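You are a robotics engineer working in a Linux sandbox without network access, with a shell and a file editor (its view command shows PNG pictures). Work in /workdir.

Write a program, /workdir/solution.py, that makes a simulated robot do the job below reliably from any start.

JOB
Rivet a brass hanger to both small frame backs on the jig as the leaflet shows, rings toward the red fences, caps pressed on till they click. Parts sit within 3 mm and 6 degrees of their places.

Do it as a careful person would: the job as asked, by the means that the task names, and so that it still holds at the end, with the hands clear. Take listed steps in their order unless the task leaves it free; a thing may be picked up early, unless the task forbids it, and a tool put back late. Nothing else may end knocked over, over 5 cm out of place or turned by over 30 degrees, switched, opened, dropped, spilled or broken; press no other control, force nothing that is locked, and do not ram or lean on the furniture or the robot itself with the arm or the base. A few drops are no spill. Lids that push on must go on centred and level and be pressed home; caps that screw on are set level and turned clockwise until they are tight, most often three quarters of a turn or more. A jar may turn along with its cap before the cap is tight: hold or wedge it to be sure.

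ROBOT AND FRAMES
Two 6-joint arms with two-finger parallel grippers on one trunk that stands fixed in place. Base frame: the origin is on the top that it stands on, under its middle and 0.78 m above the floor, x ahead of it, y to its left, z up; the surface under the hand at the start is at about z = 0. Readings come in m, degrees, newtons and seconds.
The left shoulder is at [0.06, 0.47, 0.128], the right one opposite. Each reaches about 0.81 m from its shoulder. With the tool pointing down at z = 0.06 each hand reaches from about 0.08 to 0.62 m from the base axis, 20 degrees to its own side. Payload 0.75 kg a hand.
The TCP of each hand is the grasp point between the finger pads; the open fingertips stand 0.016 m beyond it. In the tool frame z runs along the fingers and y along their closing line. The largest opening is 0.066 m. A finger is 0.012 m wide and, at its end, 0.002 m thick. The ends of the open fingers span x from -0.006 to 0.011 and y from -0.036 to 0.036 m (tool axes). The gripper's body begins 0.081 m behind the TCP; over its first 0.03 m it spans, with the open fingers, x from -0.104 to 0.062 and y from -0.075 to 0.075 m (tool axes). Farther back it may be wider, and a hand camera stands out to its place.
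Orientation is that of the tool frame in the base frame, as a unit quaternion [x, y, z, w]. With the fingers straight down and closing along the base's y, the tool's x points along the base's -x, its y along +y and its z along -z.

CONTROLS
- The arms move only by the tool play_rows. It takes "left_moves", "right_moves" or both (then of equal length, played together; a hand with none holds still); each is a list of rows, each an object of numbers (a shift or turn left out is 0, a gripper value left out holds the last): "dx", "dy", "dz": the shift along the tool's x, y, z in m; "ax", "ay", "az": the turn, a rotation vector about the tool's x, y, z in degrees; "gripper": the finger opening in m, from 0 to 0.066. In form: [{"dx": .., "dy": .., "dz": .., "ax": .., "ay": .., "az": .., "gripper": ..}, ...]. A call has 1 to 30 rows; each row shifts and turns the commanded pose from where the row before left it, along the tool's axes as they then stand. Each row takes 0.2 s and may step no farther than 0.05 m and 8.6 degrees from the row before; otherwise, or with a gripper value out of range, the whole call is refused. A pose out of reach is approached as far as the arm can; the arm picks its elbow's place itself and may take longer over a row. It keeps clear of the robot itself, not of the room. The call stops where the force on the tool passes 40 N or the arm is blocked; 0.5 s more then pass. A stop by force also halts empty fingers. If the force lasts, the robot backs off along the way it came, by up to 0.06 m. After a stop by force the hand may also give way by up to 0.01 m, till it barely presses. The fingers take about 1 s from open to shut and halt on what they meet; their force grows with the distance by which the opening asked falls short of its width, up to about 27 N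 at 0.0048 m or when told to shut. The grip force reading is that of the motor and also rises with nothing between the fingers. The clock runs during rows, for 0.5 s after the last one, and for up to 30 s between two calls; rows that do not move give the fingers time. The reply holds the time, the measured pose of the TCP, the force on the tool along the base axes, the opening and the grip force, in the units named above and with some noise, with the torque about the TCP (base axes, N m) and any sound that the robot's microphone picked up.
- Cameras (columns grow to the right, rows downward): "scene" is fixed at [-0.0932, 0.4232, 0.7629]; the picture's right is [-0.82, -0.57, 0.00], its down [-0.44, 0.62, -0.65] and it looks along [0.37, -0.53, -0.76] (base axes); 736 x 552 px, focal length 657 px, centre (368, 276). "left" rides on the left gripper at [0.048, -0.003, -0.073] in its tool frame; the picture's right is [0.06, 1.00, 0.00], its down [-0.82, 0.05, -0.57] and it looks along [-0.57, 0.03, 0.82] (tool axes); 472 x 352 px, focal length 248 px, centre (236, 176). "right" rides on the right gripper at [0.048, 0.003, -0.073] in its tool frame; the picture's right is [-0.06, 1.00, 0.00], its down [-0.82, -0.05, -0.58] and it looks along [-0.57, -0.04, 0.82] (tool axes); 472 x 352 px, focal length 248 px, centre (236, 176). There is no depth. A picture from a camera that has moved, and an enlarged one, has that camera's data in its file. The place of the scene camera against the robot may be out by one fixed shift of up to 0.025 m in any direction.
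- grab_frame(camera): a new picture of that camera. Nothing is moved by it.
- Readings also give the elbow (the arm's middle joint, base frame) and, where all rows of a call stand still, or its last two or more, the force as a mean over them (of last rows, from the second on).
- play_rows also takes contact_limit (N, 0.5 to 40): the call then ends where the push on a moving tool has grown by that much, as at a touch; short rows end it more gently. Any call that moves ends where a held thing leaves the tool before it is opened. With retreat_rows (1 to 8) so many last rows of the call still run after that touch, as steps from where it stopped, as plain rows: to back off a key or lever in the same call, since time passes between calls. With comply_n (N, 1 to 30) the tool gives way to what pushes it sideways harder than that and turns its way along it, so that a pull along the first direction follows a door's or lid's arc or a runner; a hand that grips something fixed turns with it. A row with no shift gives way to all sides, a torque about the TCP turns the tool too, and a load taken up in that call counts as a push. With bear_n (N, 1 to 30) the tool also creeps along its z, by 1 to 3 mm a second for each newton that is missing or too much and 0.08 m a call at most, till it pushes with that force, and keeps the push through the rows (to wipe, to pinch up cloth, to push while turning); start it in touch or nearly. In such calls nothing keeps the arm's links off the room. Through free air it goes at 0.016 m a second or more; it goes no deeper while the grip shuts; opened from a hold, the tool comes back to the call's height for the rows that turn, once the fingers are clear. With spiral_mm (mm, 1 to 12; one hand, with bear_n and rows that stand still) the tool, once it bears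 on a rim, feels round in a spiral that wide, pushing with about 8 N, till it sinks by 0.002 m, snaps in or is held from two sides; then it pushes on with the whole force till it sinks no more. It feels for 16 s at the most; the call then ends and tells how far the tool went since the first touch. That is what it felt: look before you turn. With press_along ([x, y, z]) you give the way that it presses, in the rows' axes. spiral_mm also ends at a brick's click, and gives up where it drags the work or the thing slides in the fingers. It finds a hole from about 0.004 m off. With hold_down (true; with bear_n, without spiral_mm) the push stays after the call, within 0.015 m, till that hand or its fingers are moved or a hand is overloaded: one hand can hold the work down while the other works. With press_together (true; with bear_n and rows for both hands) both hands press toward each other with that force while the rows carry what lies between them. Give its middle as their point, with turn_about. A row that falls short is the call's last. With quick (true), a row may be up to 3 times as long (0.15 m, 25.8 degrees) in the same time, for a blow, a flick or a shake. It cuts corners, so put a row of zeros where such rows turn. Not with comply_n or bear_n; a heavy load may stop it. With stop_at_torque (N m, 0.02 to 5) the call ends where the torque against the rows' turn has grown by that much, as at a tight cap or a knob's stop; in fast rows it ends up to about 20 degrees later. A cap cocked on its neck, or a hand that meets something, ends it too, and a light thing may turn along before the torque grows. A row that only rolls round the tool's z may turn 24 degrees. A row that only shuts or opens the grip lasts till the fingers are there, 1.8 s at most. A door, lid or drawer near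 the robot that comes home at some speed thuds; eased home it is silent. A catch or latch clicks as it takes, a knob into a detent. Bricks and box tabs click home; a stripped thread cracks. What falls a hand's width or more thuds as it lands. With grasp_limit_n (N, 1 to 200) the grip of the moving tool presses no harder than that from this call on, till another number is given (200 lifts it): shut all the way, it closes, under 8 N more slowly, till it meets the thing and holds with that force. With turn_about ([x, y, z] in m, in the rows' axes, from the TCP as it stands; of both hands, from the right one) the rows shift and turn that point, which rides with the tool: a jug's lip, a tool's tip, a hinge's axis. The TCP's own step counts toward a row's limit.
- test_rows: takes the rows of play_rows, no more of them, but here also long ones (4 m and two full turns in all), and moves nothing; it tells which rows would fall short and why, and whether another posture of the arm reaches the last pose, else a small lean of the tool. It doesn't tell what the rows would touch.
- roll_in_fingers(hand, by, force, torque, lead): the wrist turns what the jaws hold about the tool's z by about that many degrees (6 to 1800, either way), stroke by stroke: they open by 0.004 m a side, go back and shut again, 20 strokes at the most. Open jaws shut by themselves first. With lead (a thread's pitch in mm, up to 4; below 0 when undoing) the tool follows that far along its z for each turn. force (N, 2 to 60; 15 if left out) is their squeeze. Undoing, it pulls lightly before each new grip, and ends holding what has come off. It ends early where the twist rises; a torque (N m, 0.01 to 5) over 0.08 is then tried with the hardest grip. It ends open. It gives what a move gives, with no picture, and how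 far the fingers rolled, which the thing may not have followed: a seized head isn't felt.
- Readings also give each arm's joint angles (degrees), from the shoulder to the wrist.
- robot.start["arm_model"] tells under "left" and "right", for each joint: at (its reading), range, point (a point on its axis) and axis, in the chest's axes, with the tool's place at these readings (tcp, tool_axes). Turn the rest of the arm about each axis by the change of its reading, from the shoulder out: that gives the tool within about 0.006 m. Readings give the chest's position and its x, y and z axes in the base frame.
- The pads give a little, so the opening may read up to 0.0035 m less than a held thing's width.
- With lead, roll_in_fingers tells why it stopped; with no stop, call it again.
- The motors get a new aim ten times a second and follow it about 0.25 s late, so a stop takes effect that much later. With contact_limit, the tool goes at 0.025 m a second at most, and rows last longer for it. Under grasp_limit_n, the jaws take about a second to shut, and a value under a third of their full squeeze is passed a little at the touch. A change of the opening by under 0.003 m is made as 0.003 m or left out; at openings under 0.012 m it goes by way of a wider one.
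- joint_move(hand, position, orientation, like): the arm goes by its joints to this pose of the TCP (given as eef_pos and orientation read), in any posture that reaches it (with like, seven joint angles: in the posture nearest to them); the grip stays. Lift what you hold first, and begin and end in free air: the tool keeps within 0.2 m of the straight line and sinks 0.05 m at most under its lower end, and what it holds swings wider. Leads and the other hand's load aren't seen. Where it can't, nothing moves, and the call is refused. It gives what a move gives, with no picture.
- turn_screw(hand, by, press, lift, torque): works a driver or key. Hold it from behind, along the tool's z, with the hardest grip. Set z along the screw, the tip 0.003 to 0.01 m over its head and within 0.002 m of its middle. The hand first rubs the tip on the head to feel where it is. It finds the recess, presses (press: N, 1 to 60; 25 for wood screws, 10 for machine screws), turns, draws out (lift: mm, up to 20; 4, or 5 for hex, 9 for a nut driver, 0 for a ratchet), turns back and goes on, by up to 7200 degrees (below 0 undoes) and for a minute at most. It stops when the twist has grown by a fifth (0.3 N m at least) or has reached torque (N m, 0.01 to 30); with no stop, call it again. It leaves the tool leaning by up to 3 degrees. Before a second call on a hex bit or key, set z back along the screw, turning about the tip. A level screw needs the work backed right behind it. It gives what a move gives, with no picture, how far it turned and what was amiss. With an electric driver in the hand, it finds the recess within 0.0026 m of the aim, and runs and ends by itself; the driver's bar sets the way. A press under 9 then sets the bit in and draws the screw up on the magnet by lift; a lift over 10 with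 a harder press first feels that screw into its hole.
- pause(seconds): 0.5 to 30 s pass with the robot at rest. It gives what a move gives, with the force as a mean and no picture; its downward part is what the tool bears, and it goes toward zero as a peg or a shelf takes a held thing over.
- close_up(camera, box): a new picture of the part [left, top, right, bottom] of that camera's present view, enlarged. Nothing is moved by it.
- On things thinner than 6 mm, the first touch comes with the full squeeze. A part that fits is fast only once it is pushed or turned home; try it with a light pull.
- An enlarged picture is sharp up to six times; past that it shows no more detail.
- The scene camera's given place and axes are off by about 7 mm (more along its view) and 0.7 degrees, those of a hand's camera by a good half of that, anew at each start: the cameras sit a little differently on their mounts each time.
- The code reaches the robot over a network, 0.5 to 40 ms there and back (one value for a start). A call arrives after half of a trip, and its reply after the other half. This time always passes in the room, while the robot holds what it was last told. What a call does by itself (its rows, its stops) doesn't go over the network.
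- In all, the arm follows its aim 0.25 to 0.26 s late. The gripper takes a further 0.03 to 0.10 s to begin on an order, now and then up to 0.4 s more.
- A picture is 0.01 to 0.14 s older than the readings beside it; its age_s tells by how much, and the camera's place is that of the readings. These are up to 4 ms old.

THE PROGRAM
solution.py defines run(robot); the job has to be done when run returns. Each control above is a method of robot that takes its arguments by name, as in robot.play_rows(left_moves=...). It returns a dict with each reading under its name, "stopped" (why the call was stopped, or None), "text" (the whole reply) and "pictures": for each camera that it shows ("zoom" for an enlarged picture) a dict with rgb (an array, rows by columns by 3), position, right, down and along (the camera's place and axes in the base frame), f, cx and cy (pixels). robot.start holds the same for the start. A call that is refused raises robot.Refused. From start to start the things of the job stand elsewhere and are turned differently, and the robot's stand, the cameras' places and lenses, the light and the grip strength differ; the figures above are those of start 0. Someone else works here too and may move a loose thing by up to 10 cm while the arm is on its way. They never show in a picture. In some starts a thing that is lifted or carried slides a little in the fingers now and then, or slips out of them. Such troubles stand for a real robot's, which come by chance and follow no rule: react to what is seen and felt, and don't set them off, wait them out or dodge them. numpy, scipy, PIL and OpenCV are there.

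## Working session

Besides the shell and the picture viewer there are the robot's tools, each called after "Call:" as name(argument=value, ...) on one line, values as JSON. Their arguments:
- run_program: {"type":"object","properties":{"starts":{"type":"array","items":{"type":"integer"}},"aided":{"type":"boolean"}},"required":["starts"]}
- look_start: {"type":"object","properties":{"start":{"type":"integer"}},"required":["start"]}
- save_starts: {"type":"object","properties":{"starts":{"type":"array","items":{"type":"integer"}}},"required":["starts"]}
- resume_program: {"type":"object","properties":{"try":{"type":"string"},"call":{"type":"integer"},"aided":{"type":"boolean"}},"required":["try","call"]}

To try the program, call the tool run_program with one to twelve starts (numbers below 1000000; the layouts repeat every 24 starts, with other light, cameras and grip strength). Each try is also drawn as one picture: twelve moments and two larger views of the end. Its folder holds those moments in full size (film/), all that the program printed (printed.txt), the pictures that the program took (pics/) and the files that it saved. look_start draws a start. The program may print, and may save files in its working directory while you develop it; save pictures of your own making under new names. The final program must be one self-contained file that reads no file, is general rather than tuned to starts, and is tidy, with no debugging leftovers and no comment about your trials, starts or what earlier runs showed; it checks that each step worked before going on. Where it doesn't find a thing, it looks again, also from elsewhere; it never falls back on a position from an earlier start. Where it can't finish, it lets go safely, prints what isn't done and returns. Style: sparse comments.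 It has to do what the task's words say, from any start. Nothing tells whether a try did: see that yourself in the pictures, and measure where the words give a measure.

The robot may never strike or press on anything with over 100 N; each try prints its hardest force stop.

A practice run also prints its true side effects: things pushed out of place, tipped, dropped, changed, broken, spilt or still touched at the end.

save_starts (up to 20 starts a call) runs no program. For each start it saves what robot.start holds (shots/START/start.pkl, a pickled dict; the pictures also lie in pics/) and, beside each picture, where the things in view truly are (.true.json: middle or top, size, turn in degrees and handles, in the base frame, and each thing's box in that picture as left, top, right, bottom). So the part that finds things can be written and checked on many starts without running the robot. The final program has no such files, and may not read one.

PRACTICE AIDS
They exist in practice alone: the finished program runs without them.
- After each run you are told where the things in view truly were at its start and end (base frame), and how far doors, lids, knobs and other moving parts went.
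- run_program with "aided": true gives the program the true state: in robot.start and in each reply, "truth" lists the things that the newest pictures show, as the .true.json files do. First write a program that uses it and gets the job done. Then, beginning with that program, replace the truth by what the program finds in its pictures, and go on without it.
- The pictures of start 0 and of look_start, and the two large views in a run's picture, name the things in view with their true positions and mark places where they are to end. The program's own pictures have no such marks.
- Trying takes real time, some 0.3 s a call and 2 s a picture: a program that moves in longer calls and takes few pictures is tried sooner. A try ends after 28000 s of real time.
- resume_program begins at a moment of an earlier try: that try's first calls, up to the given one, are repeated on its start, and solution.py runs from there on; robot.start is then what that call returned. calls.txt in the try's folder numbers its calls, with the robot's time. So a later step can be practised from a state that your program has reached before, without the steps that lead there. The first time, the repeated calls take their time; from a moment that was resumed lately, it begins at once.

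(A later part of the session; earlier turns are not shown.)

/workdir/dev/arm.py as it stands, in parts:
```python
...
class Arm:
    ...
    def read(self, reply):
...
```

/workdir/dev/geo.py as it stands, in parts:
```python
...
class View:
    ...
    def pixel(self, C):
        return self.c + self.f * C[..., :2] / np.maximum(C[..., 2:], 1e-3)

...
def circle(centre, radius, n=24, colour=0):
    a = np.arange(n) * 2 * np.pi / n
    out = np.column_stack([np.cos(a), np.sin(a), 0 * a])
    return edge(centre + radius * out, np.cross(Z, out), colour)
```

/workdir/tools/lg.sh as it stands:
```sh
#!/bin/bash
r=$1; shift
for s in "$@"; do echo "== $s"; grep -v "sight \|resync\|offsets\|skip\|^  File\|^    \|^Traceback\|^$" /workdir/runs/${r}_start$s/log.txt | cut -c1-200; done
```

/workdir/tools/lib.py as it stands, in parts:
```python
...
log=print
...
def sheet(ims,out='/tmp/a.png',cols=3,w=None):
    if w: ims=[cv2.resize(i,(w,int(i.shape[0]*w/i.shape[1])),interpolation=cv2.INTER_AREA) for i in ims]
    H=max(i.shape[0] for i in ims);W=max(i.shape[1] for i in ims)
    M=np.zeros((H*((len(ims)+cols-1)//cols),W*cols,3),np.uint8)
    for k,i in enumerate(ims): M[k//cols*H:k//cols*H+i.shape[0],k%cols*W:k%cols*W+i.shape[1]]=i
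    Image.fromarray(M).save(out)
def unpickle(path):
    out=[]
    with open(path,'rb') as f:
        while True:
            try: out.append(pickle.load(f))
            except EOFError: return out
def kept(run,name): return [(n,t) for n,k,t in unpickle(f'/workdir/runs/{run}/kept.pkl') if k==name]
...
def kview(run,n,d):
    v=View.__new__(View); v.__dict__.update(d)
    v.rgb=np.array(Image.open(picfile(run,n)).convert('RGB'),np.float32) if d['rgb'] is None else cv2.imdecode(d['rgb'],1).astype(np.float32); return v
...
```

```bash
cd /workdir; cat dev/backs.py dev/job.py
```

```text
def fit_outline(arm, view, T):
    """Refine the pose of a back by its outline in a whole view and its hole in an enlarged one; gives how clear the hole is."""
    near = arm.zoom(apply(T, BACK.hole), 0.02)
    sharp, hole = recognise(near, HOLE, [T @ spot(*BACK.hole)], 0.007, LEVEL)
    keep_view("watch", near, ("hole", hole, sharp))
    T, rim = tip_at(T[:3, :3], hole[:3, 3], BACK.hole), HOLE.edges(spot(*BACK.hole), None)
    for final, reaches in ((False, (10, 8, 6, 4, 3)), (True, (3, 2, 2))):
        sides = BACK.edges(np.eye(4), apply(inv(T), view.T[:3, 3]), final)
        model = lambda x, v: carried(T @ nudge(x), sides if v is view else rim)
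        T = T @ nudge(fit_edges([view, near], model, (0.005, 0.005, 0.005, 0.05, 0.1, 0.1), reaches)[0])
    keep_view("watch", view, ("frame back", T, sharp))
    return sharp, T


def see_back(room, arm):
    """The pose of this side's back, which lies near where it last was; its hole tells the ends apart."""
    x, y = room.loose["back", arm.sign][0][:2, 3]
    look_at(room, vec(x, y, BACK_Z), 0.27, [arm], (-90, -60, 90))
    view = arm.look()
    places = patch(x - 0.02, x + 0.02, y - 0.02, y + 0.02, ANVIL_Z, 0.015)
    score, T = recognise(view, BACK, [pose(turn(Z, a), P) for a in range(0, 180, 4) for P in places], 0.008, FLAT)
    keep_view("watch", view, ("frame back", T, score))
    ends = [T, T @ pose(turn(Z, 180), np.zeros(3))]
    holes = [watch(arm, HOLE, E @ spot(*BACK.hole), 0.002 if on_stand(T, arm.sign) else 0.008, LEVEL)[0] for E in ends]
    T = ends[np.argmax(holes)]
    log("back", round(score, 2), np.round(holes, 2), T[:3, 3] * 1e3, round(heading(T[:3, 0]), 1))
    if score < 0.25 or max(holes) < 0.25:
        raise Trouble("the frame back is not to be seen")
    T = T if on_stand(T, arm.sign) else fit_outline(arm, view, T)[1]
    room.loose["back", arm.sign] = slab(T)
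    return T


def on_stand(T, side):
    return abs(T[0, 3]) < 0.05 and abs(T[1, 3] - side * STAND_Y) < 0.025


def swing_back(room, arm, T, goal, angle):
    """Turn a back on its stand: one finger pins it near the middle while the other pushes its long edge."""
    way, middle, plans = np.sign(angle), apply(T, BACK.middle), []
    for finger, side in itertools.product((1, -1), (0, 180)):
        first, poses = heading(T[:3, 0]) + side - 48 * way, []
        for t in np.linspace(0, 1, 4 + int(abs(angle) / 6)):
            about = turn(Z, first + t * (1.08 * angle + 6 * way))
            pin = middle + t * (goal - middle) + 0.013 * about @ X - 0.005 * Z
            poses.append(tip_at(about @ turn(Y, 4.5) @ facing(90 * finger), pin, TIP + finger * 0.034 * Y))
        path = [arm.posture(poses[0])]
        for P in poses:
            path.append(None if path[-1] is None else arm.solve(P, path[-1]))
        if path[-1] is not None:
            drift = turn(Z, heading(T[:3, 0]) + side + angle / 2) @ Y * angle * 1.5e-4
            cost = np.linalg.norm(middle + drift - goal) + 0.001 * np.abs(np.array(path)[:, 5]).max()
            plans.append((cost, poses[0], path[1:]))
    for _, first, path in sorted(plans, key=lambda p: p[0]):
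        if room.reach(arm, shifted(first, 0.025 * Z), first, grip=OPEN):
            arm.move(shifted(first, 0.009 * Z), 0.01)
            arm.follow(arm.line(first, 0.003) + path[1:], free=False)
            log("turned", round(angle), gap(arm.tool(path[-1]), arm.tool())[:3] * 1e3, arm.force)
            return arm.move(shifted(arm.tool(), 0.025 * Z), 0.008)
    raise Trouble("the frame back cannot be turned round")


def square_back(room, arm):
    """Have this side's back lie on its stand with its hole toward the fences; gives its pose."""
    y = arm.sign * STAND_Y
    for _ in range(9):
        T = see_back(room, arm)
        angle = 2 * arm.sign - heading(T[:3, 0])
        if not on_stand(T, arm.sign):
            take_back(room, arm, T, y)
            return_back(room, arm)
        elif abs(angle) < 6 and -0.015 < T[0, 3] < 0.005 and abs(T[1, 3] - y) < 0.012:
            return T
        else:
            swing_back(room, arm, T, vec(-0.004, y + 0.003 * arm.sign, BACK_Z), angle / np.ceil(abs(angle) / 65 + 1e-9))
    raise Trouble("the frame back will not lie square")


def edge_grips(room, arm, T, y):
    """Level grips on the near end of a back that also serve over the anvil at y, the best first."""
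    options = []
    for across, yaw, roll in itertools.product((-0.032, -0.016, 0, 0.016, 0.032), range(-35, 36, 5), (-90, 90)):
        G = tip_at(facing(yaw, 83, roll), vec(-0.07, across, 0.026))
        lever, free = abs(np.cross(apply(G, TIP), G[:3, 2])[2]), 0.012
        for place, back in itertools.product((spot(0, y, ANVIL_Z), T), (0.04, 0)) if lever < 0.03 else ():
            at = place @ shifted(G, -back * G[:3, 2])
            q = arm.posture(at)
            free = -1 if q is None else min(free, room.arm_room(arm, q), room.body_room(at))
            if free < 0.003:
                break
        else:
            options += [(0.2 * lever + 3e-5 * abs(yaw) - free, T @ G)] * int(lever < 0.03)
    return [G for _, G in sorted(options, key=lambda o: o[0])]


def take_back(room, arm, T, y):
    """Pinch the overhanging end of a back and lift it."""
    for G in edge_grips(room, arm, T, y):
        before = shifted(G, -0.04 * G[:3, 2] - 0.005 * Z)
        if room.reach(arm, shifted(before, 0.03 * Z), before, G, grip=OPEN):
            break
    else:
        raise Trouble("the end of the frame back is out of reach")
    arm.follow(arm.line(before, 0.01))
    arm.move(G, 0.01)
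    log("in", gap(G, arm.tool())[:3] * 1e3, np.degrees(gap(G, arm.tool())[3:]), np.degrees(arm.q), apply(inv(T) @ G, TIP) * 1e3)
    if arm.grip(0) < 0.001:
        raise Trouble("the fingers missed the frame back")
    tips = apply(arm.tool(), TIP)
    R = rot(np.cross(T[:3, 2], arm.tool()[:3, 1] * np.sign(G[2, 1]))) @ T[:3, :3]
    H = inv(arm.tool()) @ tip_at(R, tips, apply(inv(T), tips) * (1, 1, 0) + 0.0015 * Z)
    del room.loose["back", arm.sign]
    arm.held = BACK, H
    arm.move(shifted(arm.tool(), 0.02 * Z), 0.01)


def over_rivet(room, H, tip):
    """The tool pose that has a held back's hole at a rivet's tip, sloping no more than keeps the hand off the bench."""
    for slope in np.arange(6, 20, 0.5):
        if room.body_room(tip_at(turn(Y, slope), tip * (1, 1, 0) + ANVIL_Z * Z, vec(POCKET_X, 0, 0.05 * np.radians(-slope)))
                          @ inv(H)) > 0.008:
            break
    return tip_at(turn(Y, slope), tip, BACK.hole) @ inv(H)


def see_held_back(arm, watcher, span):
    view, T = watcher.look(), arm.tool() @ arm.held[1]
    score, T = recognise(view, BACK, [T @ pose(turn(Z, a), np.zeros(3)) for a in range(-12, 13, 2)], span, FREE)
    sharp, T = fit_outline(watcher, view, T)
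    log("held", round(score, 2), round(sharp, 2), gap(arm.tool() @ arm.held[1], T)[:3] * 1e3, np.degrees(rotvec(T[:3, :3])), "hole", apply(T, BACK.hole) * 1e3)
    if score < 0.35 or sharp < 0.25:
        raise Trouble("the frame back is not seen in the hand")
    arm.held = BACK, inv(arm.tool()) @ T
    return arm.held[1]


def let_down(room, arm):
    """Open, so that the end of the back sinks on the lower finger, and draw away."""
    T = arm.tool() @ arm.held[1]
    room.loose["back", arm.sign] = slab(pose(turn(Z, heading(T[:3, 0])), vec(*T[:2, 3], ANVIL_Z)))
    arm.grip(OPEN)
    arm.held = None
    clear = shifted(arm.tool(), min(0, 0.074 - apply(arm.tool(), TIP)[2]) * Z)
    arm.move(shifted(clear, -0.04 * clear[:3, 2] - 0.005 * Z), 0.01)
    arm.move(shifted(arm.tool(), 0.03 * Z), 0.01)


def return_back(room, arm):
    G = over_rivet(room, arm.held[1], vec(POCKET_X - 0.004, arm.sign * STAND_Y, TIP_Z))
    room.travel(arm, shifted(G, 0.018 * Z))
    arm.follow(arm.line(G, 0.006), free=False)
    let_down(room, arm)


def lay_back(room, arm, watcher, tip):
    """Thread a held back on to a rivet, guided by the other hand's camera."""
    aim = vec(min(tip[0], POCKET_X) - 0.0002, *tip[1:])
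    room.travel(arm, shifted(over_rivet(room, arm.held[1], aim), 0.018 * Z))
    for k in range(5):
        H = see_held_back(arm, watcher, 0.015)
        arm.move(shifted(over_rivet(room, H, aim), 0.011 * Z), 0.01)
        if k == 0:
            continue
        at = arm.poise(shifted(over_rivet(room, H, aim), 0.003 * Z), apply(H, BACK.hole), 0.002, 5e-4, 1)
        arm.follow([at(0), at(-0.0025), at(-0.005)], free=False)
        score, stub = watch(watcher, CROWN, spot(*tip), 0.002, LEVEL)
        sharp, seen = watch(watcher, HOLE, arm.tool() @ H @ spot(*BACK.hole), 0.004, LEVEL)
        log("down", (apply(arm.tool() @ H, BACK.hole) - tip) * 1e3, "stub", round(score, 2), (stub[:3, 3] - tip) * 1e3, "hole", round(sharp, 2), (seen[:3, 3] - tip) * 1e3)
        if min(score, sharp) > 0.4 and np.hypot(*gap(stub, seen)[:2]) < 0.0017:
            return let_down(room, arm)
        arm.move(shifted(arm.tool(), 0.012 * Z), 0.006)
    raise Trouble("the frame back does not go over the rivet")


def station(side, z):
    return spot(POCKET_X, side * ANVIL_Y, z)


def turning_spots(room, side):
    """Level places on the stands and anvils within reach of a hand that can serve this side."""
    P = np.array([(x, y, 0) for x, y in ((0, STAND_Y), (-0.025, ANVIL_Y), (-0.025, -ANVIL_Y), (0, -STAND_Y))])
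    P[:, 2] = room.level(P)
    return P[int(side < 0):]


def seek(room, shape, side):
    """Find a part: round the place where it was lost, or else beginning on this side of the jig."""
    skip = [(station(-side, 0)[:3, 3], 0.035)] + [(vec(0, -side * POST_Y, 0), 0.02)] * (shape is HANGER)
    skip += [(P, 0.006) for P in room.misses if sum(np.linalg.norm(P - Q) < 0.004 for Q in room.misses) > 2]
    if room.trail is None:
        search = Search(room, vec(0.11 if shape is CAP else -0.06, 0.24 * side), vec(0.08, 0.13))
    else:
        search = Search(room, room.trail, 0.06)
    return search.find(shape, skip)


def fetch(room, shape, side, P):
    """Get a small part into a hand that can stand it upright at P; gives the arm, its pose there and the tool's axes."""
    T = seek(room, shape, side)
    for _ in range(5):
        room.trail = apply(T, shape.middle)
        log("found", room.trail * 1e3, round(tilt(T)))
        arm, H = pick(room, shape, T, side)
        R = upright_hold(room, arm, shape, H, P)
        if R is not None:
            return arm, H, R
        room.trail = apply(set_aright(room, arm, shape, H, turning_spots(room, side)), shape.middle)
        score, T = identify(room, look_at(room, room.trail, 0.13), shape, room.trail, 0.012)
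        if score < 0.2:
            T = seek(room, shape, side)
    raise Trouble(f"the {shape.name} will not stand upright")


def inspect(room, shape, T, spread):
    """Look closely at a part that should be at T; gives how well it fits, its pose and how far off it is."""
    score, seen = watch(look_at(room, apply(T, shape.middle), 0.14), shape, T, 0.004, spread)
    log("inspect", shape.name, round(score, 2), gap(T, seen)[:3] * 1e3, np.degrees(rotvec(seen[:3, :3])))
    return score, seen, np.hypot(*gap(T, seen)[:2])


def set_rivet(room, side):
    rim = station(side, ANVIL_Z)
    arm, H, R = fetch(room, RIVET, side, rim[:3, 3])
    set_on(room, arm, RIVET, H, R, POCKET, rim, 0.003)


def rivet_is_set(room, side):
    score, T, off = inspect(room, RIVET, station(side, ANVIL_Z - 0.002), (0.002, 0.002, 0.0003, 0.15, 0.15, 1e-5))
    return score > 0.35 and off < 0.0025 and tilt(T) < 4


def set_back(room, side):
    arm, watcher = room.arms[::side]
    T = square_back(room, arm)
    look_at(room, vec(0.01, side * ANVIL_Y, TIP_Z), 0.24, [watcher], (-90, -60, -120))
    sight_jig(watcher, False, room.in_sight)
    score, tip = watch(watcher, STUB, station(side, TIP_Z), 0.003, LEVEL)
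    log("tip", round(score, 2), tip[:3, 3] * 1e3)
    if score < 0.3 and not rivet_is_set(room, side):
        carry_out(room, side, set_rivet, rivet_is_set)
    if score < 0.3:
        raise Trouble("the rivet is not to be seen in its pocket")
    take_back(room, arm, T, side * ANVIL_Y)
    lay_back(room, arm, watcher, tip[:3, 3])


def back_is_set(room, side):
    home = spot(0, side * ANVIL_Y, ANVIL_Z)
    arm = look_at(room, vec(0, side * ANVIL_Y, BACK_Z), 0.25, yaws=(-90, -60, -120))
    view = arm.look()
    score, T = recognise(view, BACK, [home], 0.005, FREE)
    sharp, tip = watch(arm, CROWN, station(side, TIP_Z), 0.003, LEVEL)
    log("inspect back", round(score, 2), gap(home, T)[:3] * 1e3, np.degrees(rotvec(T[:3, :3])), round(sharp, 2), tip[:3, 3] * 1e3)
    return min(score, sharp) > 0.4 and np.linalg.norm(gap(home, T)[:3]) < 0.006 and tilt(T) < 2.8


def set_hanger(room, side):
    post, tip = spot(PEG_X, side * POST_Y, POST_Z), station(side, TIP_Z)
    room.loose.pop(("hanger", side), None)
    score, T, _ = inspect(room, HANGER, post, FLAT)
    if score < 0.35:
        room.trail = post[:3, 3] if room.trail is None else room.trail
        T = seek(room, HANGER, side)
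    room.trail = apply(T, HANGER.middle)
    arm, H = pick(room, HANGER, T, side)
    R = upright_hold(room, arm, HANGER, H, tip[:3, 3])
    if R is None:
        raise Trouble("the hanger cannot be brought to the rivet in this grip")
    set_on(room, arm, HANGER, H, R, STUB, tip, 0.0062)


def hanger_is_set(room, side):
    score, T, off = inspect(room, HANGER, station(side, BACK_Z), FREE)
    return score > 0.35 and off < 0.003 and T[2, 3] < BACK_Z + 0.004 and tilt(T) < 8 and abs(heading(T[:3, 0])) < 8


def set_cap(room, side):
    tip = station(side, TIP_Z)
    arm, H, R = fetch(room, CAP, side, tip[:3, 3] - 0.006 * Z)
    room.clicks[side] = arm.clicks
    set_on(room, arm, CAP, H, R, STUB, tip, 0.007)


def see_cap(room, side):
    """The top of the cap on this side's rivet, or None."""
    score, T, off = inspect(room, CAP, station(side, TIP_Z - 0.0065), (0.002, 0.002, 0.0005, 0.05, 0.05, 1e-5))
    return apply(T, (0, 0, 0.01)) if score > 0.3 and off < 0.003 and tilt(T) < 12 else None


def cap_is_set(room, side):
    return see_cap(room, side) is not None


def press_cap(room, side):
    """Bear on the cap with the shut fingertips, harder step by step, till it clicks."""
    top = see_cap(room, side)
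    if top is None:
        carry_out(room, side, set_cap, cap_is_set)
        raise Trouble("the cap was not on its rivet")
    arm = min(room.arms[side < 0:], key=lambda arm: np.linalg.norm(arm.tool()[:3, 3] - top))
    options = [(strain(room, arm, tip_at(facing(yaw), top), 0, 0), yaw) for yaw in range(0, 360, 30)]
    for _, yaw in sorted(o for o in options if o[0] is not None):
        G = tip_at(facing(yaw), top)
        room.park(room.other(arm))
        if room.reach(arm, shifted(G, 0.015 * Z), G, grip=0):
            break
    else:
        raise Trouble("the cap cannot be pressed")
    at = arm.poise(G, TIP, 0.002, 6e-4)
    arm.follow([at(0), at(-0.002)], free=False)
    for force in (8, 14, 19, 24, 28, 32, 34):
        if arm.clicks > room.clicks[side] or arm.press(TIP, force):
            break
        log("press", force, (apply(arm.tool(), TIP) - top) * 1e3, arm.force)
    arm.move(shifted(arm.tool(), 0.025 * Z), 0.008)


def cap_is_home(room, side):
    return room.arms[0].clicks > room.clicks[side] and cap_is_set(room, side)


def put_down(room, arm):
    """Set down what a hand holds, on a level place if there is a way to one."""
    shape, H = arm.held
    if shape is BACK:
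        return return_back(room, arm)
    lowest = np.vstack([apply(arm.tool() @ H, shape.points), apply(arm.tool(), finger_points(arm.width))])[:, 2].min()
    foot = vec(*apply(arm.tool() @ H, shape.middle)[:2], lowest - 0.001)
    for P in sorted(turning_spots(room, 1), key=lambda P: np.linalg.norm(P - foot)):
        G = shifted(arm.tool(), P - foot)
        if room.reach(arm, shifted(G, 0.015 * Z), G):
            room.trail = P
            arm.follow(arm.line(G, 0.005), free=False)
            break
    release(arm)


def recover(room):
    """After a mishap: note where a part was lost or set it down, and get the hands free."""
    for arm in room.arms:
        try:
            if arm.held:
                T = arm.tool() @ arm.held[1]
                room.trail = T[:3, 3]
                if arm.held[0] is BACK:
                    room.loose["back", arm.sign] = slab(spot(*T[:2, 3], ANVIL_Z))
                if arm.grip(0, 15) > 0.001:
                    room.loose.pop(("back", arm.sign)) if arm.held[0] is BACK else None
                    put_down(room, arm)
            arm.held = None
            if room.hand_room(arm.tool(), arm.width) < 0.015:
                release(arm)
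        except Trouble as trouble:
            print(trouble)
            arm.held = None
            arm.grip(min(OPEN, arm.width + SPARE))


def carry_out(room, side, action, check):
    """Repeat an action till it is seen to have worked, from one side or another."""
    room.trail = None
    for _ in range(6):
        log("-----", action.__name__, side)
        for stage in (action, check, check):
            try:
                if stage(room, side) and stage is check:
                    return True
            except Trouble as trouble:
                print(trouble)
                log("TROUBLE", trouble, [f.name for f in traceback.extract_tb(trouble.__traceback__)][1:])
                recover(room)
    return False


STEPS = (((-1, 1), [("rivet in its pocket", set_rivet, rivet_is_set)]),
         ((1, -1), [("frame back on the rivet", set_back, back_is_set)]),
         ((1, -1), [("hanger on the rivet", set_hanger, hanger_is_set)]),
         ((-1, 1), [("cap on the rivet", set_cap, cap_is_set), ("cap pressed home", press_cap, cap_is_home)]))


def run(robot):
    robot = Recorder(robot)
    room, undone = prepare(robot), {1: [], -1: []}
    for sides, steps in STEPS:
        for side, (name, action, check) in itertools.product(sides, steps):
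            if undone[side] or not carry_out(room, side, action, check):
                undone[side].append(name)
    for arm in room.arms:
        if undone[arm.sign]:
            print(f"Not done on the {arm.side}: {', '.join(undone[arm.sign])}.")
        room.park(arm)
    log("END", undone)
```

```bash
cd /workdir; tools/lg.sh 022 20 | head -120; cat tools/watch.py tools/lib.py
```

```text
== 20
[62] ----- set_rivet -1
[64] survey right [-147.9  -228.49  248.41] 0
[67] identify rivet [0.52 0.28] [  35.89 -357.89    7.26] 0 rivet z7 t0 d2
[70] identify rivet [0.59 0.3 ] [  35.04 -356.86    7.29] 0 rivet z7 t0 d2
[70] found [  35.04 -356.86    7.29] 0
[74] pick right rivet 0 90 0 False seen 0.02 [-6.25 -5.21  0.  ]
[74] TROUBLE the rivet is no longer where it was ['set_rivet', 'fetch', 'pick']
[77] inspect rivet 0.28 [-0.72 -0.69  0.11] [-2.92  0.48  0.01]
[80] inspect rivet 0.25 [-0.29 -0.76  0.13] [-0.03  5.52 -0.01]
[80] ----- set_rivet -1
[82] survey right [ -97.67 -344.64  252.73] 0
[86] identify rivet [0.15 0.15] [  71.24 -383.06   -2.28] 110 -
[88] identify rivet [0.16 0.18] [  97.3  -418.06   -2.28] 110 -
[89] identify rivet [0.57 0.34] [ -51.38 -369.31    7.27] 0 rivet z7 t0 d1
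[92] identify rivet [0.73 0.39] [ -52.2  -369.57    7.28] 0 rivet z7 t0 d2
[92] found [ -52.2  -369.57    7.28] 0
[95] pick right rivet 0 15 12 False seen 0.78 [-0.02 -0.35  0.02]
[96] poise 0 [-0.43  0.18  0.31] elbow 145
[97] at [0.27 0.15 0.28]
[99] in hand 0.34 0.0048 [0.11 0.11 0.03] free 0.35 [ 0.09 -0.1  -0.21] [-1.  0. -0.] rivet z7 t0 d1 z7
[101] in hand 0.41 0.0048 [-0.02  0.02  0.01] free 0.40 [-0.02  0.    0.22] [ 0. -0.  0.] rivet z7 t0 d0 z32
[105] target 0.81 [-0.03 -0.08  0.04]
[106] in hand 0.5 0.0048 [ 0.01 -0.02 -0.  ] free 0.51 [-0.05 -0.18  0.72] [ 0. -0.  0.] rivet z71 t1 d1 z71
[109] poise 1 [0.04 0.43 0.33] elbow 80
[111] in hand 0.39 0.0048 [-0.02 -0.03 -0.01] free 0.41 [-0.16 -0.2   1.13] [ 1. -0.  0.] rivet z53 t1 d1 z53
[111] down [-0.23 -0.48 -2.49] 0.0 [-4.61 -6.69  0.03]
[116] inspect rivet 0.71 [ 0.   -0.49  0.1 ] [ 0.04 -0.35 -0.  ]
[116] ----- set_rivet 1
[120] survey left [-148.3   228.49  247.4 ] 0
[125] identify rivet [0.17 0.17] [ 17.5  322.33  16.72] 110 -
[126] identify rivet [0.12 0.11] [-48.39 418.51   4.72] 110 -
[127] identify rivet [0.11 0.15] [ 33.11 204.75  55.72] 110 -
[128] identify rivet [0.31 0.33] [  5.96 337.72  16.72] 110 -
[129] identify rivet [0.07 0.13] [ 72.38 128.67  22.72] 110 -
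[131] survey left [-148.53  228.61  250.03] 0
[134] identify rivet [0.76 0.26] [-127.58  296.83   19.25] 0 rivet z19 t0 d1
[137] identify rivet [0.74 0.28] [-126.54  295.6    19.29] 0 rivet z19 t0 d2
[137] found [-126.54  295.6    19.29] 0
[140] pick left rivet 0 -60 0 False seen 0.68 [-0.05 -0.27  0.05]
[142] poise 1 [-0.03 -0.1  -0.33] elbow 136
[143] at [-0.37  0.09 -0.47]
[144] width 0.0132
[146] TROUBLE the fingers missed the rivet ['set_rivet', 'fetch', 'pick']
[149] inspect rivet 0.28 [-1.17  0.6   0.09] [ 1.68 -0.75 -0.  ]
[152] inspect rivet 0.25 [-1.31  0.79  0.21] [ 0.08  1.56 -0.01]
[152] ----- set_rivet 1
[155] survey left [-98.22 172.94 255.  ] 90
[158] identify rivet [0.51 0.21] [-126.65  296.11   19.24] 0 rivet z19 t0 d7
[162] identify rivet [0.73 0.3 ] [-127.12  295.47   19.29] 0 rivet z19 t0 d1
[162] found [-127.12  295.47   19.29] 0
[165] pick left rivet 0 -60 0 False seen 0.68 [ 0.21 -0.15  0.05]
[166] poise 0 [-0.21  0.53 -0.75] elbow 136
[167] at [ 0.74 -0.46  0.28]
[168] width 0.013
[170] TROUBLE the fingers missed the rivet ['set_rivet', 'fetch', 'pick']
[173] inspect rivet 0.31 [-1.04  0.33  0.07] [ 2.3  -0.09 -0.  ]
[176] inspect rivet 0.26 [0.7  0.96 0.13] [ 0.72  0.39 -0.  ]
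[176] ----- set_rivet 1
[179] survey left [-97.96 173.98 256.41] 90
[182] identify rivet [0.52 0.24] [-126.8   296.38   19.25] 0 rivet z19 t0 d7
[186] identify rivet [0.73 0.32] [-126.97  295.54   19.28] 0 rivet z19 t0 d1
[186] found [-126.97  295.54   19.28] 0
[189] pick left rivet 0 -60 0 False seen 0.7 [ 0.06 -0.17  0.03]
[190] poise 0 [-0.25 -0.57  0.53] elbow 136
[191] at [-0.09  0.88 -0.01]
[192] width 0.0132
[194] TROUBLE the fingers missed the rivet ['set_rivet', 'fetch', 'pick']
[197] inspect rivet 0.27 [-1.07  0.37  0.12] [ 0.29 -2.18 -0.01]
[200] inspect rivet 0.24 [-1.24  0.97  0.15] [1.36 3.5  0.  ]
[200] ----- set_rivet 1
[203] survey left [-98.44 174.02 254.6 ] 90
[206] identify rivet [0.5  0.24] [-126.87  296.3    19.25] 0 rivet z19 t0 d7
[210] identify rivet [0.74 0.3 ] [-127.21  295.54   19.28] 0 rivet z19 t0 d1
[210] found [-127.21  295.54   19.28] 0
[213] pick left rivet 0 -60 0 False seen 0.69 [ 0.33 -0.23  0.04]
[214] poise 0 [ 0.31 -0.01 -0.03] elbow 136
[215] at [-0.44 -0.42  0.13]
[216] width 0.013
[218] TROUBLE the fingers missed the rivet ['set_rivet', 'fetch', 'pick']
[221] inspect rivet 0.26 [-0.97  0.79  0.1 ] [1.83 0.22 0.  ]
[224] inspect rivet 0.23 [-1.1   0.94  0.18] [ 0.88 -1.    0.  ]
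[224] ----- set_rivet 1
[227] survey left [-99.29 173.84 254.63] 90
[230] identify rivet [0.52 0.23] [-127.42  295.98   19.25] 0 rivet z19 t0 d8
[234] identify rivet [0.73 0.3 ] [-127.57  295.01   19.29] 0 rivet z19 t0 d1
[234] found [-127.57  295.01   19.29] 0
[237] pick left rivet 0 -60 0 False seen 0.7 [-0.16  0.05  0.04]
[238] poise 0 [-0.14 -0.54 -1.11] elbow 136
[239] at [-0.02 -0.75 -0.31]
[240] width 0.013
[242] TROUBLE the fingers missed the rivet ['set_rivet', 'fetch', 'pick']
[245] inspect rivet 0.29 [-0.98  0.11  0.06] [-0.96 -0.44 -0.01]
[248] inspect rivet 0.27 [0.6  1.19 0.18] [-1.14  1.74 -0.  ]
[248] ----- set_rivet 1
[251] survey left [-98.3  173.74 255.07] 90
[254] identify rivet [0.5  0.22] [-127.93  295.5    19.25] 0 rivet z19 t0 d8
[258] identify rivet [0.74 0.29] [-127.88  294.94   19.29] 0 rivet z19 t0 d1
[258] found [-127.88  294.94   19.29] 0
[261] pick left rivet 0 -60 0 False seen 0.7 [-0.3  -0.27  0.05]
[262] poise 0 [-0.1  -0.17 -0.2 ] elbow 136
[263] at [-0.03 -0.62 -0.29]
[264] width 0.013
[266] TROUBLE the fingers missed the rivet ['set_rivet', 'fetch', 'pick']
[269] inspect rivet 0.3 [-1.02  0.53  0.15] [-2.64 -1.22  0.02]
[272] inspect rivet 0.19 [-0.5   1.16 -0.02] [-0.58  0.58  0.  ]
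[272] ----- set_back -1
[279] back 0.79 [0.01 0.81] [   0.4  -205.18   47.99] 179.9
[283] turned -61 [1.41 3.18 5.85] [5.74 3.88 6.15]
[289] back 0.67 [0.87 0.01] [ -10.82 -209.59   47.99] 120.4
[293] turned -61 [-1.7   4.1   5.89] [-4.69 -2.97  9.27]
[299] back 0.69 [0.88 0.02] [  -2.01 -204.61   47.98] 56.9
[303] turned -59 [-0.4   3.99  6.18] [3.34 3.91 5.31]
[310] back 0.78 [0.02 0.79] [  -3.4  -207.36   47.96] -4.8
[316] tip 0.49 [ 39.58 -64.59  60.5 ]
[328] in [-1.44 -0.3   0.22] [0.4  0.63 0.19] [112.13  16.47 158.53 -81.03  83.63  84.84] [-70. -16.  26.]
[334] held 0.77 0.9 [ 2.08 -0.01 -1.01] [-0.96  7.85 -0.16] hole [ 41.38 -67.41  75.81]
[337] held 0.8 0.92 [-0.12 -0.   -0.26] [-0.31  8.03 -0.03] hole [ 40.41 -64.15  72.14]
[340] poise 1 [-0.01 -0.34 -0.18] elbow 136
[343] down [-0.61 -0.02 -1.53] stub 0.87 [-0.43  0.44  0.  ] hole 0.82 [-0.61  0.53 -1.53]
import os; os.environ['MODS']=os.environ.get('MODS','geo const arm vis shapes plan small backs search')
exec(open('/workdir/tools/lib.py').read())
S={getattr(v,'name',None):v for v in list(globals().values()) if hasattr(v,'edges') and not isinstance(v,type)}
ims=[]
for a in sys.argv[1:]:
    run,*rng=a.split(':'); lo,hi=(map(int,rng) if rng else (0,9999))
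    for n,k,t in unpickle(f'/workdir/runs/{run}/kept.pkl'):
        if k in('watch','side') and lo<=n<=hi:
            d,e=t; v=kview(run,n,d); name,T,sc=e or (0,0,0)
            im=draw(v,[(S[name] if name in S else Ring(name)).edges(T,v.T[:3,3])] if e else [],1)
            cv2.putText(im,f'{run[4:]} {n} {sc:.2f}',(5,20),0,.7,(255,255,255),2); ims.append(im)
print(len(ims)); sheet(ims[:20],cols=4,w=440)
import os,pickle,json,sys
from PIL import Image
for f in os.environ.get('MODS','geo const arm vis').split():
    exec(compile(open(f'/workdir/dev/{f}.py').read(),f'/workdir/dev/{f}.py','exec'))
np.set_printoptions(precision=2, suppress=True, linewidth=200)
log=print
def loadpic(path):
    path=path.replace('.png','')
    c=json.load(open(path+'.json')); c['rgb']=np.array(Image.open(path+'.png').convert('RGB')); return c
def draw(view,Ms,scale=1,cols=((0,255,255),(255,0,255),(255,255,0),(0,255,0))):
    im=cv2.resize(view.rgb.astype(np.uint8),None,fx=scale,fy=scale,interpolation=cv2.INTER_CUBIC)
    for M,col in zip(Ms,cols*9):
        for u in view.project(np.atleast_2d(M)[:,:3]):
            if abs(u).max()<1e4: cv2.circle(im,tuple((((u+.5)*scale-.5)*16).round().astype(int)),12,col,-1,cv2.LINE_AA,4)
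    return im
def sheet(ims,out='/tmp/a.png',cols=3,w=None):
    if w: ims=[cv2.resize(i,(w,int(i.shape[0]*w/i.shape[1])),interpolation=cv2.INTER_AREA) for i in ims]
    H=max(i.shape[0] for i in ims);W=max(i.shape[1] for i in ims)
    M=np.zeros((H*((len(ims)+cols-1)//cols),W*cols,3),np.uint8)
    for k,i in enumerate(ims): M[k//cols*H:k//cols*H+i.shape[0],k%cols*W:k%cols*W+i.shape[1]]=i
    Image.fromarray(M).save(out)
def unpickle(path):
    out=[]
    with open(path,'rb') as f:
        while True:
            try: out.append(pickle.load(f))
            except EOFError: return out
def kept(run,name): return [(n,t) for n,k,t in unpickle(f'/workdir/runs/{run}/kept.pkl') if k==name]
_P={}
def picfile(run,n):
    import glob
    if run not in _P:
        R=unpickle(f'/workdir/runs/{run}/record.pkl')
        calls=[i for i in range(1,len(R)) if R[i][2].get('pictures')]
        files=[f for f in sorted(glob.glob(f'/workdir/runs/{run}/pics/*.png'),key=lambda f:int(f.split('/')[-1].split('_')[0])) if '/000_' not in f]
        if len(files)!=len(calls): print('mismatch',len(files),len(calls))
        _P[run]=dict(zip(calls,files))
    return _P[run][n]
def kview(run,n,d):
    v=View.__new__(View); v.__dict__.update(d)
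    v.rgb=np.array(Image.open(picfile(run,n)).convert('RGB'),np.float32) if d['rgb'] is None else cv2.imdecode(d['rgb'],1).astype(np.float32); return v
def offline(s,jx=None):
    class Rb: start=pickle.load(open(f'/workdir/shots/{s}/start.pkl','rb'))
    room=Room([Arm(Rb,'left'),Arm(Rb,'right')])
    for a in room.arms:
        a.base=pose(np.eye(3),(-(jx or (0.335 if s in(7,9,12,19) else 0.285)),0.06,0))
        a.q=a.posture(a.base @ pose(facing(0), (0.26, a.sign * 0.41, 0.22)))
    return room
keep=lambda *a:None
keep_view=keep
```

```bash
cd /workdir; export OMP_NUM_THREADS=1; python3 tools/watch.py 022_start20:130:170; python3 - <<'E'
import os; os.environ['MODS']='geo const arm vis shapes plan small backs search'
exec(open('/workdir/tools/lib.py').read())
R=unpickle('/workdir/runs/022_start20/record.pkl')
for i in range(138,147):
    n,k,r=R[i]; print(i,n,r.get('left_gripper_width'),r.get('left_eef_pos'),r.get('left_grip_force'), r.get('left_force'), [ (o['name'],o['centre'],o['tilt']) for o in r.get('truth') or [] if 'rivet' in o['name'] and 'jig' not in o['name']])
E
```

```text
8
138 test_rows None None None None [('press rivet', [0.159, 0.236, 0.019], 0), ('press rivet', [0.325, -0.125, 0.053], 0), ('rivet cap', [0.356, 0.308, 0.0], 90), ('rivet cap', [0.413, -0.042, 0.017], 0), ('split rivet', [0.407, -0.475, 0.012], 0), ('split rivet', [0.418, -0.485, 0.012], 131), ('split rivet', [0.422, -0.497, 0.014], 122), ('split rivet', [0.425, -0.514, 0.012], 0), ('split rivet', [0.433, -0.515, 0.01], 106)]
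139 play_rows 0.0166 [0.1701, 0.2351, 0.0501] 0.1 [0.9, -1.1, 2.2] [('press rivet', [0.159, 0.236, 0.019], 0), ('press rivet', [0.325, -0.125, 0.053], 0), ('rivet cap', [0.356, 0.308, 0.0], 90), ('rivet cap', [0.413, -0.042, 0.017], 0), ('split rivet', [0.407, -0.475, 0.012], 0), ('split rivet', [0.418, -0.485, 0.012], 131), ('split rivet', [0.422, -0.497, 0.014], 122), ('split rivet', [0.425, -0.514, 0.012], 0), ('split rivet', [0.433, -0.515, 0.01], 106)]
140 close_up None None None None [('press rivet', [0.159, 0.236, 0.019], 0), ('press rivet', [0.325, -0.125, 0.053], 0), ('rivet cap', [0.356, 0.308, 0.0], 90), ('rivet cap', [0.413, -0.042, 0.017], 0), ('split rivet', [0.407, -0.475, 0.012], 0), ('split rivet', [0.418, -0.485, 0.012], 131), ('split rivet', [0.422, -0.497, 0.014], 122), ('split rivet', [0.425, -0.514, 0.012], 0), ('split rivet', [0.433, -0.515, 0.01], 106)]
141 play_rows 0.0166 [0.1707, 0.2356, 0.0316] 0.0 [0.7, -1.8, 2.8] [('press rivet', [0.159, 0.236, 0.019], 0), ('press rivet', [0.325, -0.125, 0.053], 0), ('rivet cap', [0.356, 0.308, 0.0], 90), ('rivet cap', [0.413, -0.042, 0.017], 0), ('split rivet', [0.407, -0.475, 0.012], 0), ('split rivet', [0.418, -0.485, 0.012], 131), ('split rivet', [0.422, -0.497, 0.014], 122), ('split rivet', [0.425, -0.514, 0.012], 0), ('split rivet', [0.433, -0.515, 0.01], 106)]
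142 play_rows 0.0166 [0.17, 0.2349, 0.0313] 0.0 [1.5, -0.4, 2.5] [('press rivet', [0.159, 0.236, 0.019], 0), ('press rivet', [0.325, -0.125, 0.053], 0), ('rivet cap', [0.356, 0.308, 0.0], 90), ('rivet cap', [0.413, -0.042, 0.017], 0), ('split rivet', [0.407, -0.475, 0.012], 0), ('split rivet', [0.418, -0.485, 0.012], 131), ('split rivet', [0.422, -0.497, 0.014], 122), ('split rivet', [0.425, -0.514, 0.012], 0), ('split rivet', [0.433, -0.515, 0.01], 106)]
143 play_rows 0.0166 [0.1693, 0.2348, 0.0273] 0.0 [-0.8, -0.1, 1.2] [('press rivet', [0.159, 0.236, 0.019], 0), ('press rivet', [0.325, -0.125, 0.053], 0), ('rivet cap', [0.356, 0.308, 0.0], 90), ('rivet cap', [0.413, -0.042, 0.017], 0), ('split rivet', [0.407, -0.475, 0.012], 0), ('split rivet', [0.418, -0.485, 0.012], 131), ('split rivet', [0.422, -0.497, 0.014], 122), ('split rivet', [0.425, -0.514, 0.012], 0), ('split rivet', [0.433, -0.515, 0.01], 106)]
144 play_rows 0.0132 [0.169, 0.2351, 0.0266] 12.6 [0.9, -2.2, 1.3] [('press rivet', [0.159, 0.236, 0.019], 0), ('press rivet', [0.325, -0.125, 0.053], 0), ('rivet cap', [0.356, 0.308, 0.0], 90), ('rivet cap', [0.413, -0.042, 0.017], 0), ('split rivet', [0.407, -0.475, 0.012], 0), ('split rivet', [0.418, -0.485, 0.012], 131), ('split rivet', [0.422, -0.497, 0.014], 122), ('split rivet', [0.425, -0.514, 0.012], 0), ('split rivet', [0.433, -0.515, 0.01], 106)]
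145 play_rows 0.024 [0.1689, 0.2354, 0.0265] 0.1 [0.4, -0.9, 2.1] [('press rivet', [0.159, 0.236, 0.019], 0), ('press rivet', [0.325, -0.125, 0.053], 0), ('rivet cap', [0.356, 0.308, 0.0], 90), ('rivet cap', [0.413, -0.042, 0.017], 0), ('split rivet', [0.407, -0.475, 0.012], 0), ('split rivet', [0.418, -0.485, 0.012], 131), ('split rivet', [0.422, -0.497, 0.014], 122), ('split rivet', [0.425, -0.514, 0.012], 0), ('split rivet', [0.433, -0.515, 0.01], 106)]
146 play_rows 0.024 [0.1689, 0.2362, 0.0465] 0.0 [0.1, -0.2, -3.9] [('press rivet', [0.159, 0.236, 0.019], 0), ('press rivet', [0.325, -0.125, 0.053], 0), ('rivet cap', [0.356, 0.308, 0.0], 90), ('rivet cap', [0.413, -0.042, 0.017], 0), ('split rivet', [0.407, -0.475, 0.012], 0), ('split rivet', [0.418, -0.485, 0.012], 131), ('split rivet', [0.422, -0.497, 0.014], 122), ('split rivet', [0.425, -0.514, 0.012], 0), ('split rivet', [0.433, -0.515, 0.01], 106)]
```

View /tmp/a.png

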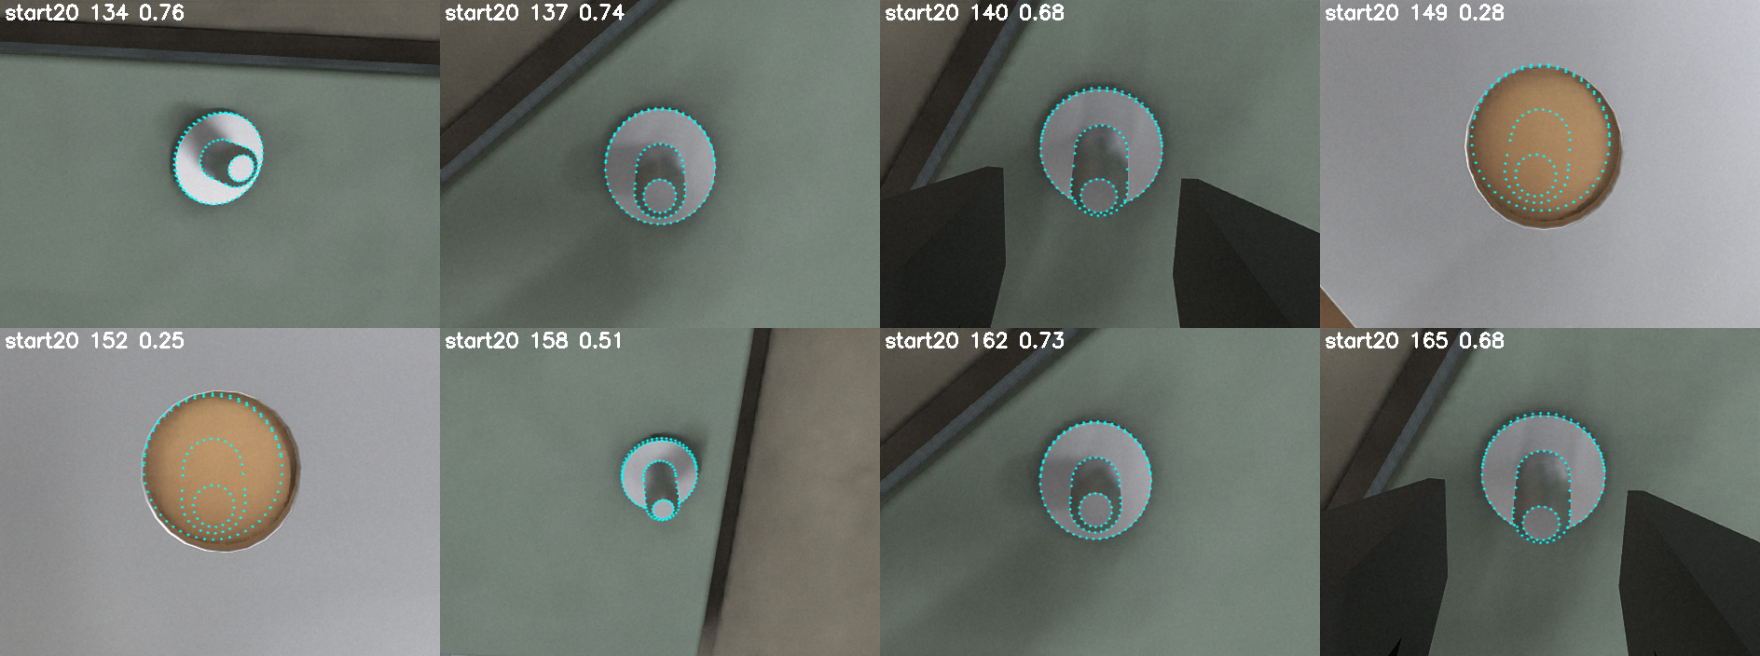

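```bash
cd /workdir; export OMP_NUM_THREADS=1; grep -h "offsets" runs/022_start*/log.txt | cut -c1-250; grep "sight\|skip" runs/022_start20/log.txt; cat > /tmp/t30.py <<'E'
import os; os.environ['MODS']='geo const arm vis shapes plan small backs search'
exec(open('/workdir/tools/lib.py').read())
ims=[]
for s in (0,3,7,11,17,20):
    run=f'022_start{s}'
    L=open(f'/workdir/runs/{run}/log.txt').read().split('\n')
    for side in('left','right'):
        ns=[int(l[1:l.index(']')]) for l in L if f'pick {side}' in l][:1]
        for n,k,t in unpickle(f'/workdir/runs/{run}/kept.pkl'):
            if k=='watch' and n in ns:
                v=kview(run,n,t[0]); im=v.rgb.astype(np.uint8).copy()
                im=np.clip(255*(im/255.)**0.6,0,255).astype(np.uint8)
                for f in v.fingers:
                    for u in v.pixel(f):
                        if abs(u).max()<1e4: cv2.circle(im,tuple(u.round().astype(int)),2,(255,0,0),-1)
                cv2.putText(im,f'{s} {side}',(5,20),0,.7,(255,255,255),2); ims.append(im)
sheet(ims,cols=4,w=440)
E
python3 /tmp/t30.py
```

```text
[36] right offsets [-0.16 -0.25 -0.13  2.14  2.48 -0.45] mount [-1.59  0.1   1.14] [-0.28  0.25  0.18] base [274.27 -55.4    0.53] [-0.03  0.27 -0.33] band [0.1  0.6  0.26 0.09 0.1  0.09]
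[61] left offsets [-0.08 -0.07  0.13  2.41  0.   -3.22] mount [-2.23  0.59  0.1 ] [ 0.29 -0.11  0.01] base [278.34 -64.52  -2.15] [-0.1  -0.05  0.71] band [0.09 0.35 0.24 0.08 0.1  0.1 ]
[36] right offsets [-0.33  0.1   0.28  5.82  0.12 -2.96] mount [-0.63  3.71  7.28] [ 0.04  0.06 -0.02] base [271.35 -49.98  -3.67] [ 0.2  -0.47 -1.44] band [0.1  0.56 0.26 0.09 0.1  0.1 ]
[60] left offsets [ 0.01 -0.21 -0.17 -0.68 -1.02 -0.37] mount [ 0.15 -2.84 -8.35] [0.22 0.08 0.07] base [291.83 -58.77   0.21] [-0.03  0.31 -0.33] band [0.16 0.45 0.24 0.14 0.09 0.15]
[35] right offsets [-0.19 -0.23  0.35 -2.76 -0.52 -1.94] mount [-3.14 -1.44  8.85] [-0.44 -0.21 -0.16] base [292.29 -65.9    0.73] [-0.28  0.02  1.1 ] band [0.11 0.55 0.24 0.09 0.1  0.11]
[60] left offsets [-0.07  0.    0.34  2.32  0.79  2.  ] mount [ 1.24  2.3  -2.67] [ 0.24 -0.08 -0.11] base [274.54 -64.32  -2.62] [-0.21 -0.2   0.66] band [0.11 0.45 0.23 0.11 0.1  0.13]
[35] right offsets [-0.19 -0.57 -0.38  2.65  0.51 -0.53] mount [-5.69 -4.67 -5.24] [-0.25 -0.15 -0.07] base [281.54 -55.59   2.08] [ 0.12  0.56 -0.59] band [0.1  0.56 0.27 0.09 0.1  0.1 ]
[60] left offsets [-0.25 -0.31 -0.18  5.91 -1.04  1.27] mount [4.24 0.98 3.11] [-0.11 -0.1  -0.14] base [274.91 -72.01  -2.92] [-0.16  0.41  1.73] band [0.1  0.38 0.21 0.12 0.14 0.1 ]
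[35] right offsets [ 0.19 -0.48 -0.52 -2.4   1.28 -1.07] mount [-4.58  3.24 -8.05] [0.27 0.31 0.23] base [288.95 -63.6    4.45] [-0.24  0.62  0.71] band [0.11 0.55 0.21 0.1  0.1  0.1 ]
[59] left offsets [-0.14 -0.06 -0.09  3.7   0.97  1.54] mount [ 3.02 -0.59 -8.33] [ 0.04  0.03 -0.04] base [273.19 -67.06  -0.8 ] [-0.03  0.    1.  ] band [0.09 0.2  0.23 0.09 0.09 0.11]
[35] right offsets [ 0.19 -0.29  0.36  3.07  0.09  3.36] mount [ 4.28 -3.78  3.07] [-0.34 -0.12 -0.05] base [324.55 -52.5   -1.21] [ 0.04 -0.03 -1.07] band [0.1  0.63 0.16 0.09 0.07 0.12]
[67] left offsets [ 0.07 -0.16 -0.15 -1.88 -0.78 -1.11] mount [1.57 0.01 0.77] [-0.06 -0.06 -0.03] base [344.11 -56.23   1.21] [ 0.02  0.31 -0.6 ] band [0.18 0.45 0.22 0.13 0.07 0.18]
[4] sight right 0.93 208 miss 0.2 move [ 10.49 -10.83   8.09]
[9] sight right 0.94 194 miss 0.7 move [-0.06  0.8  -1.38]
[12] sight right 1.0 218 miss 0.6 move [ 5.32 -5.84 -0.77]
[16] sight right 0.98 175 miss 0.4 move [ 0.34 -0.13 -0.03]
[19] sight right 0.94 137 miss 0.7 move [-0.81 -0.09 -0.44]
[22] sight right 0.97 214 miss 0.7 move [1.5  0.89 0.45]
[26] sight right 0.85 142 miss 1.2 move [-0.15  0.56  1.44]
[31] sight right 0.97 175 miss 1.1 move [ 0.33 -0.31 -0.32]
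[35] sight right 0.97 194 miss 0.8 move [ 0.3  -0.54 -0.  ]
[40] sight left 0.98 230 miss 0.1 move [-3.64 13.78 11.14]
[43] sight left 0.97 209 miss 1.4 move [ 2.57 -4.14  1.43]
[47] sight left 0.96 116 miss 1.4 move [2.21 3.27 0.93]
[50] sight left 0.98 131 miss 2.8 move [ 0.18  1.67 -0.27]
[53] sight left 0.95 207 miss 1.7 move [ 0.24  0.33 -3.24]
[53] skip -25 70 -90
[56] sight left 0.94 178 miss 0.9 move [ 0.12 -0.75  0.71]
[60] sight left 0.94 201 miss 2.1 move [ 1.14 -0.08  0.54]
[315] sight left 0.93 125 miss 0.9 move [ 0.95 -0.43  0.74]
```

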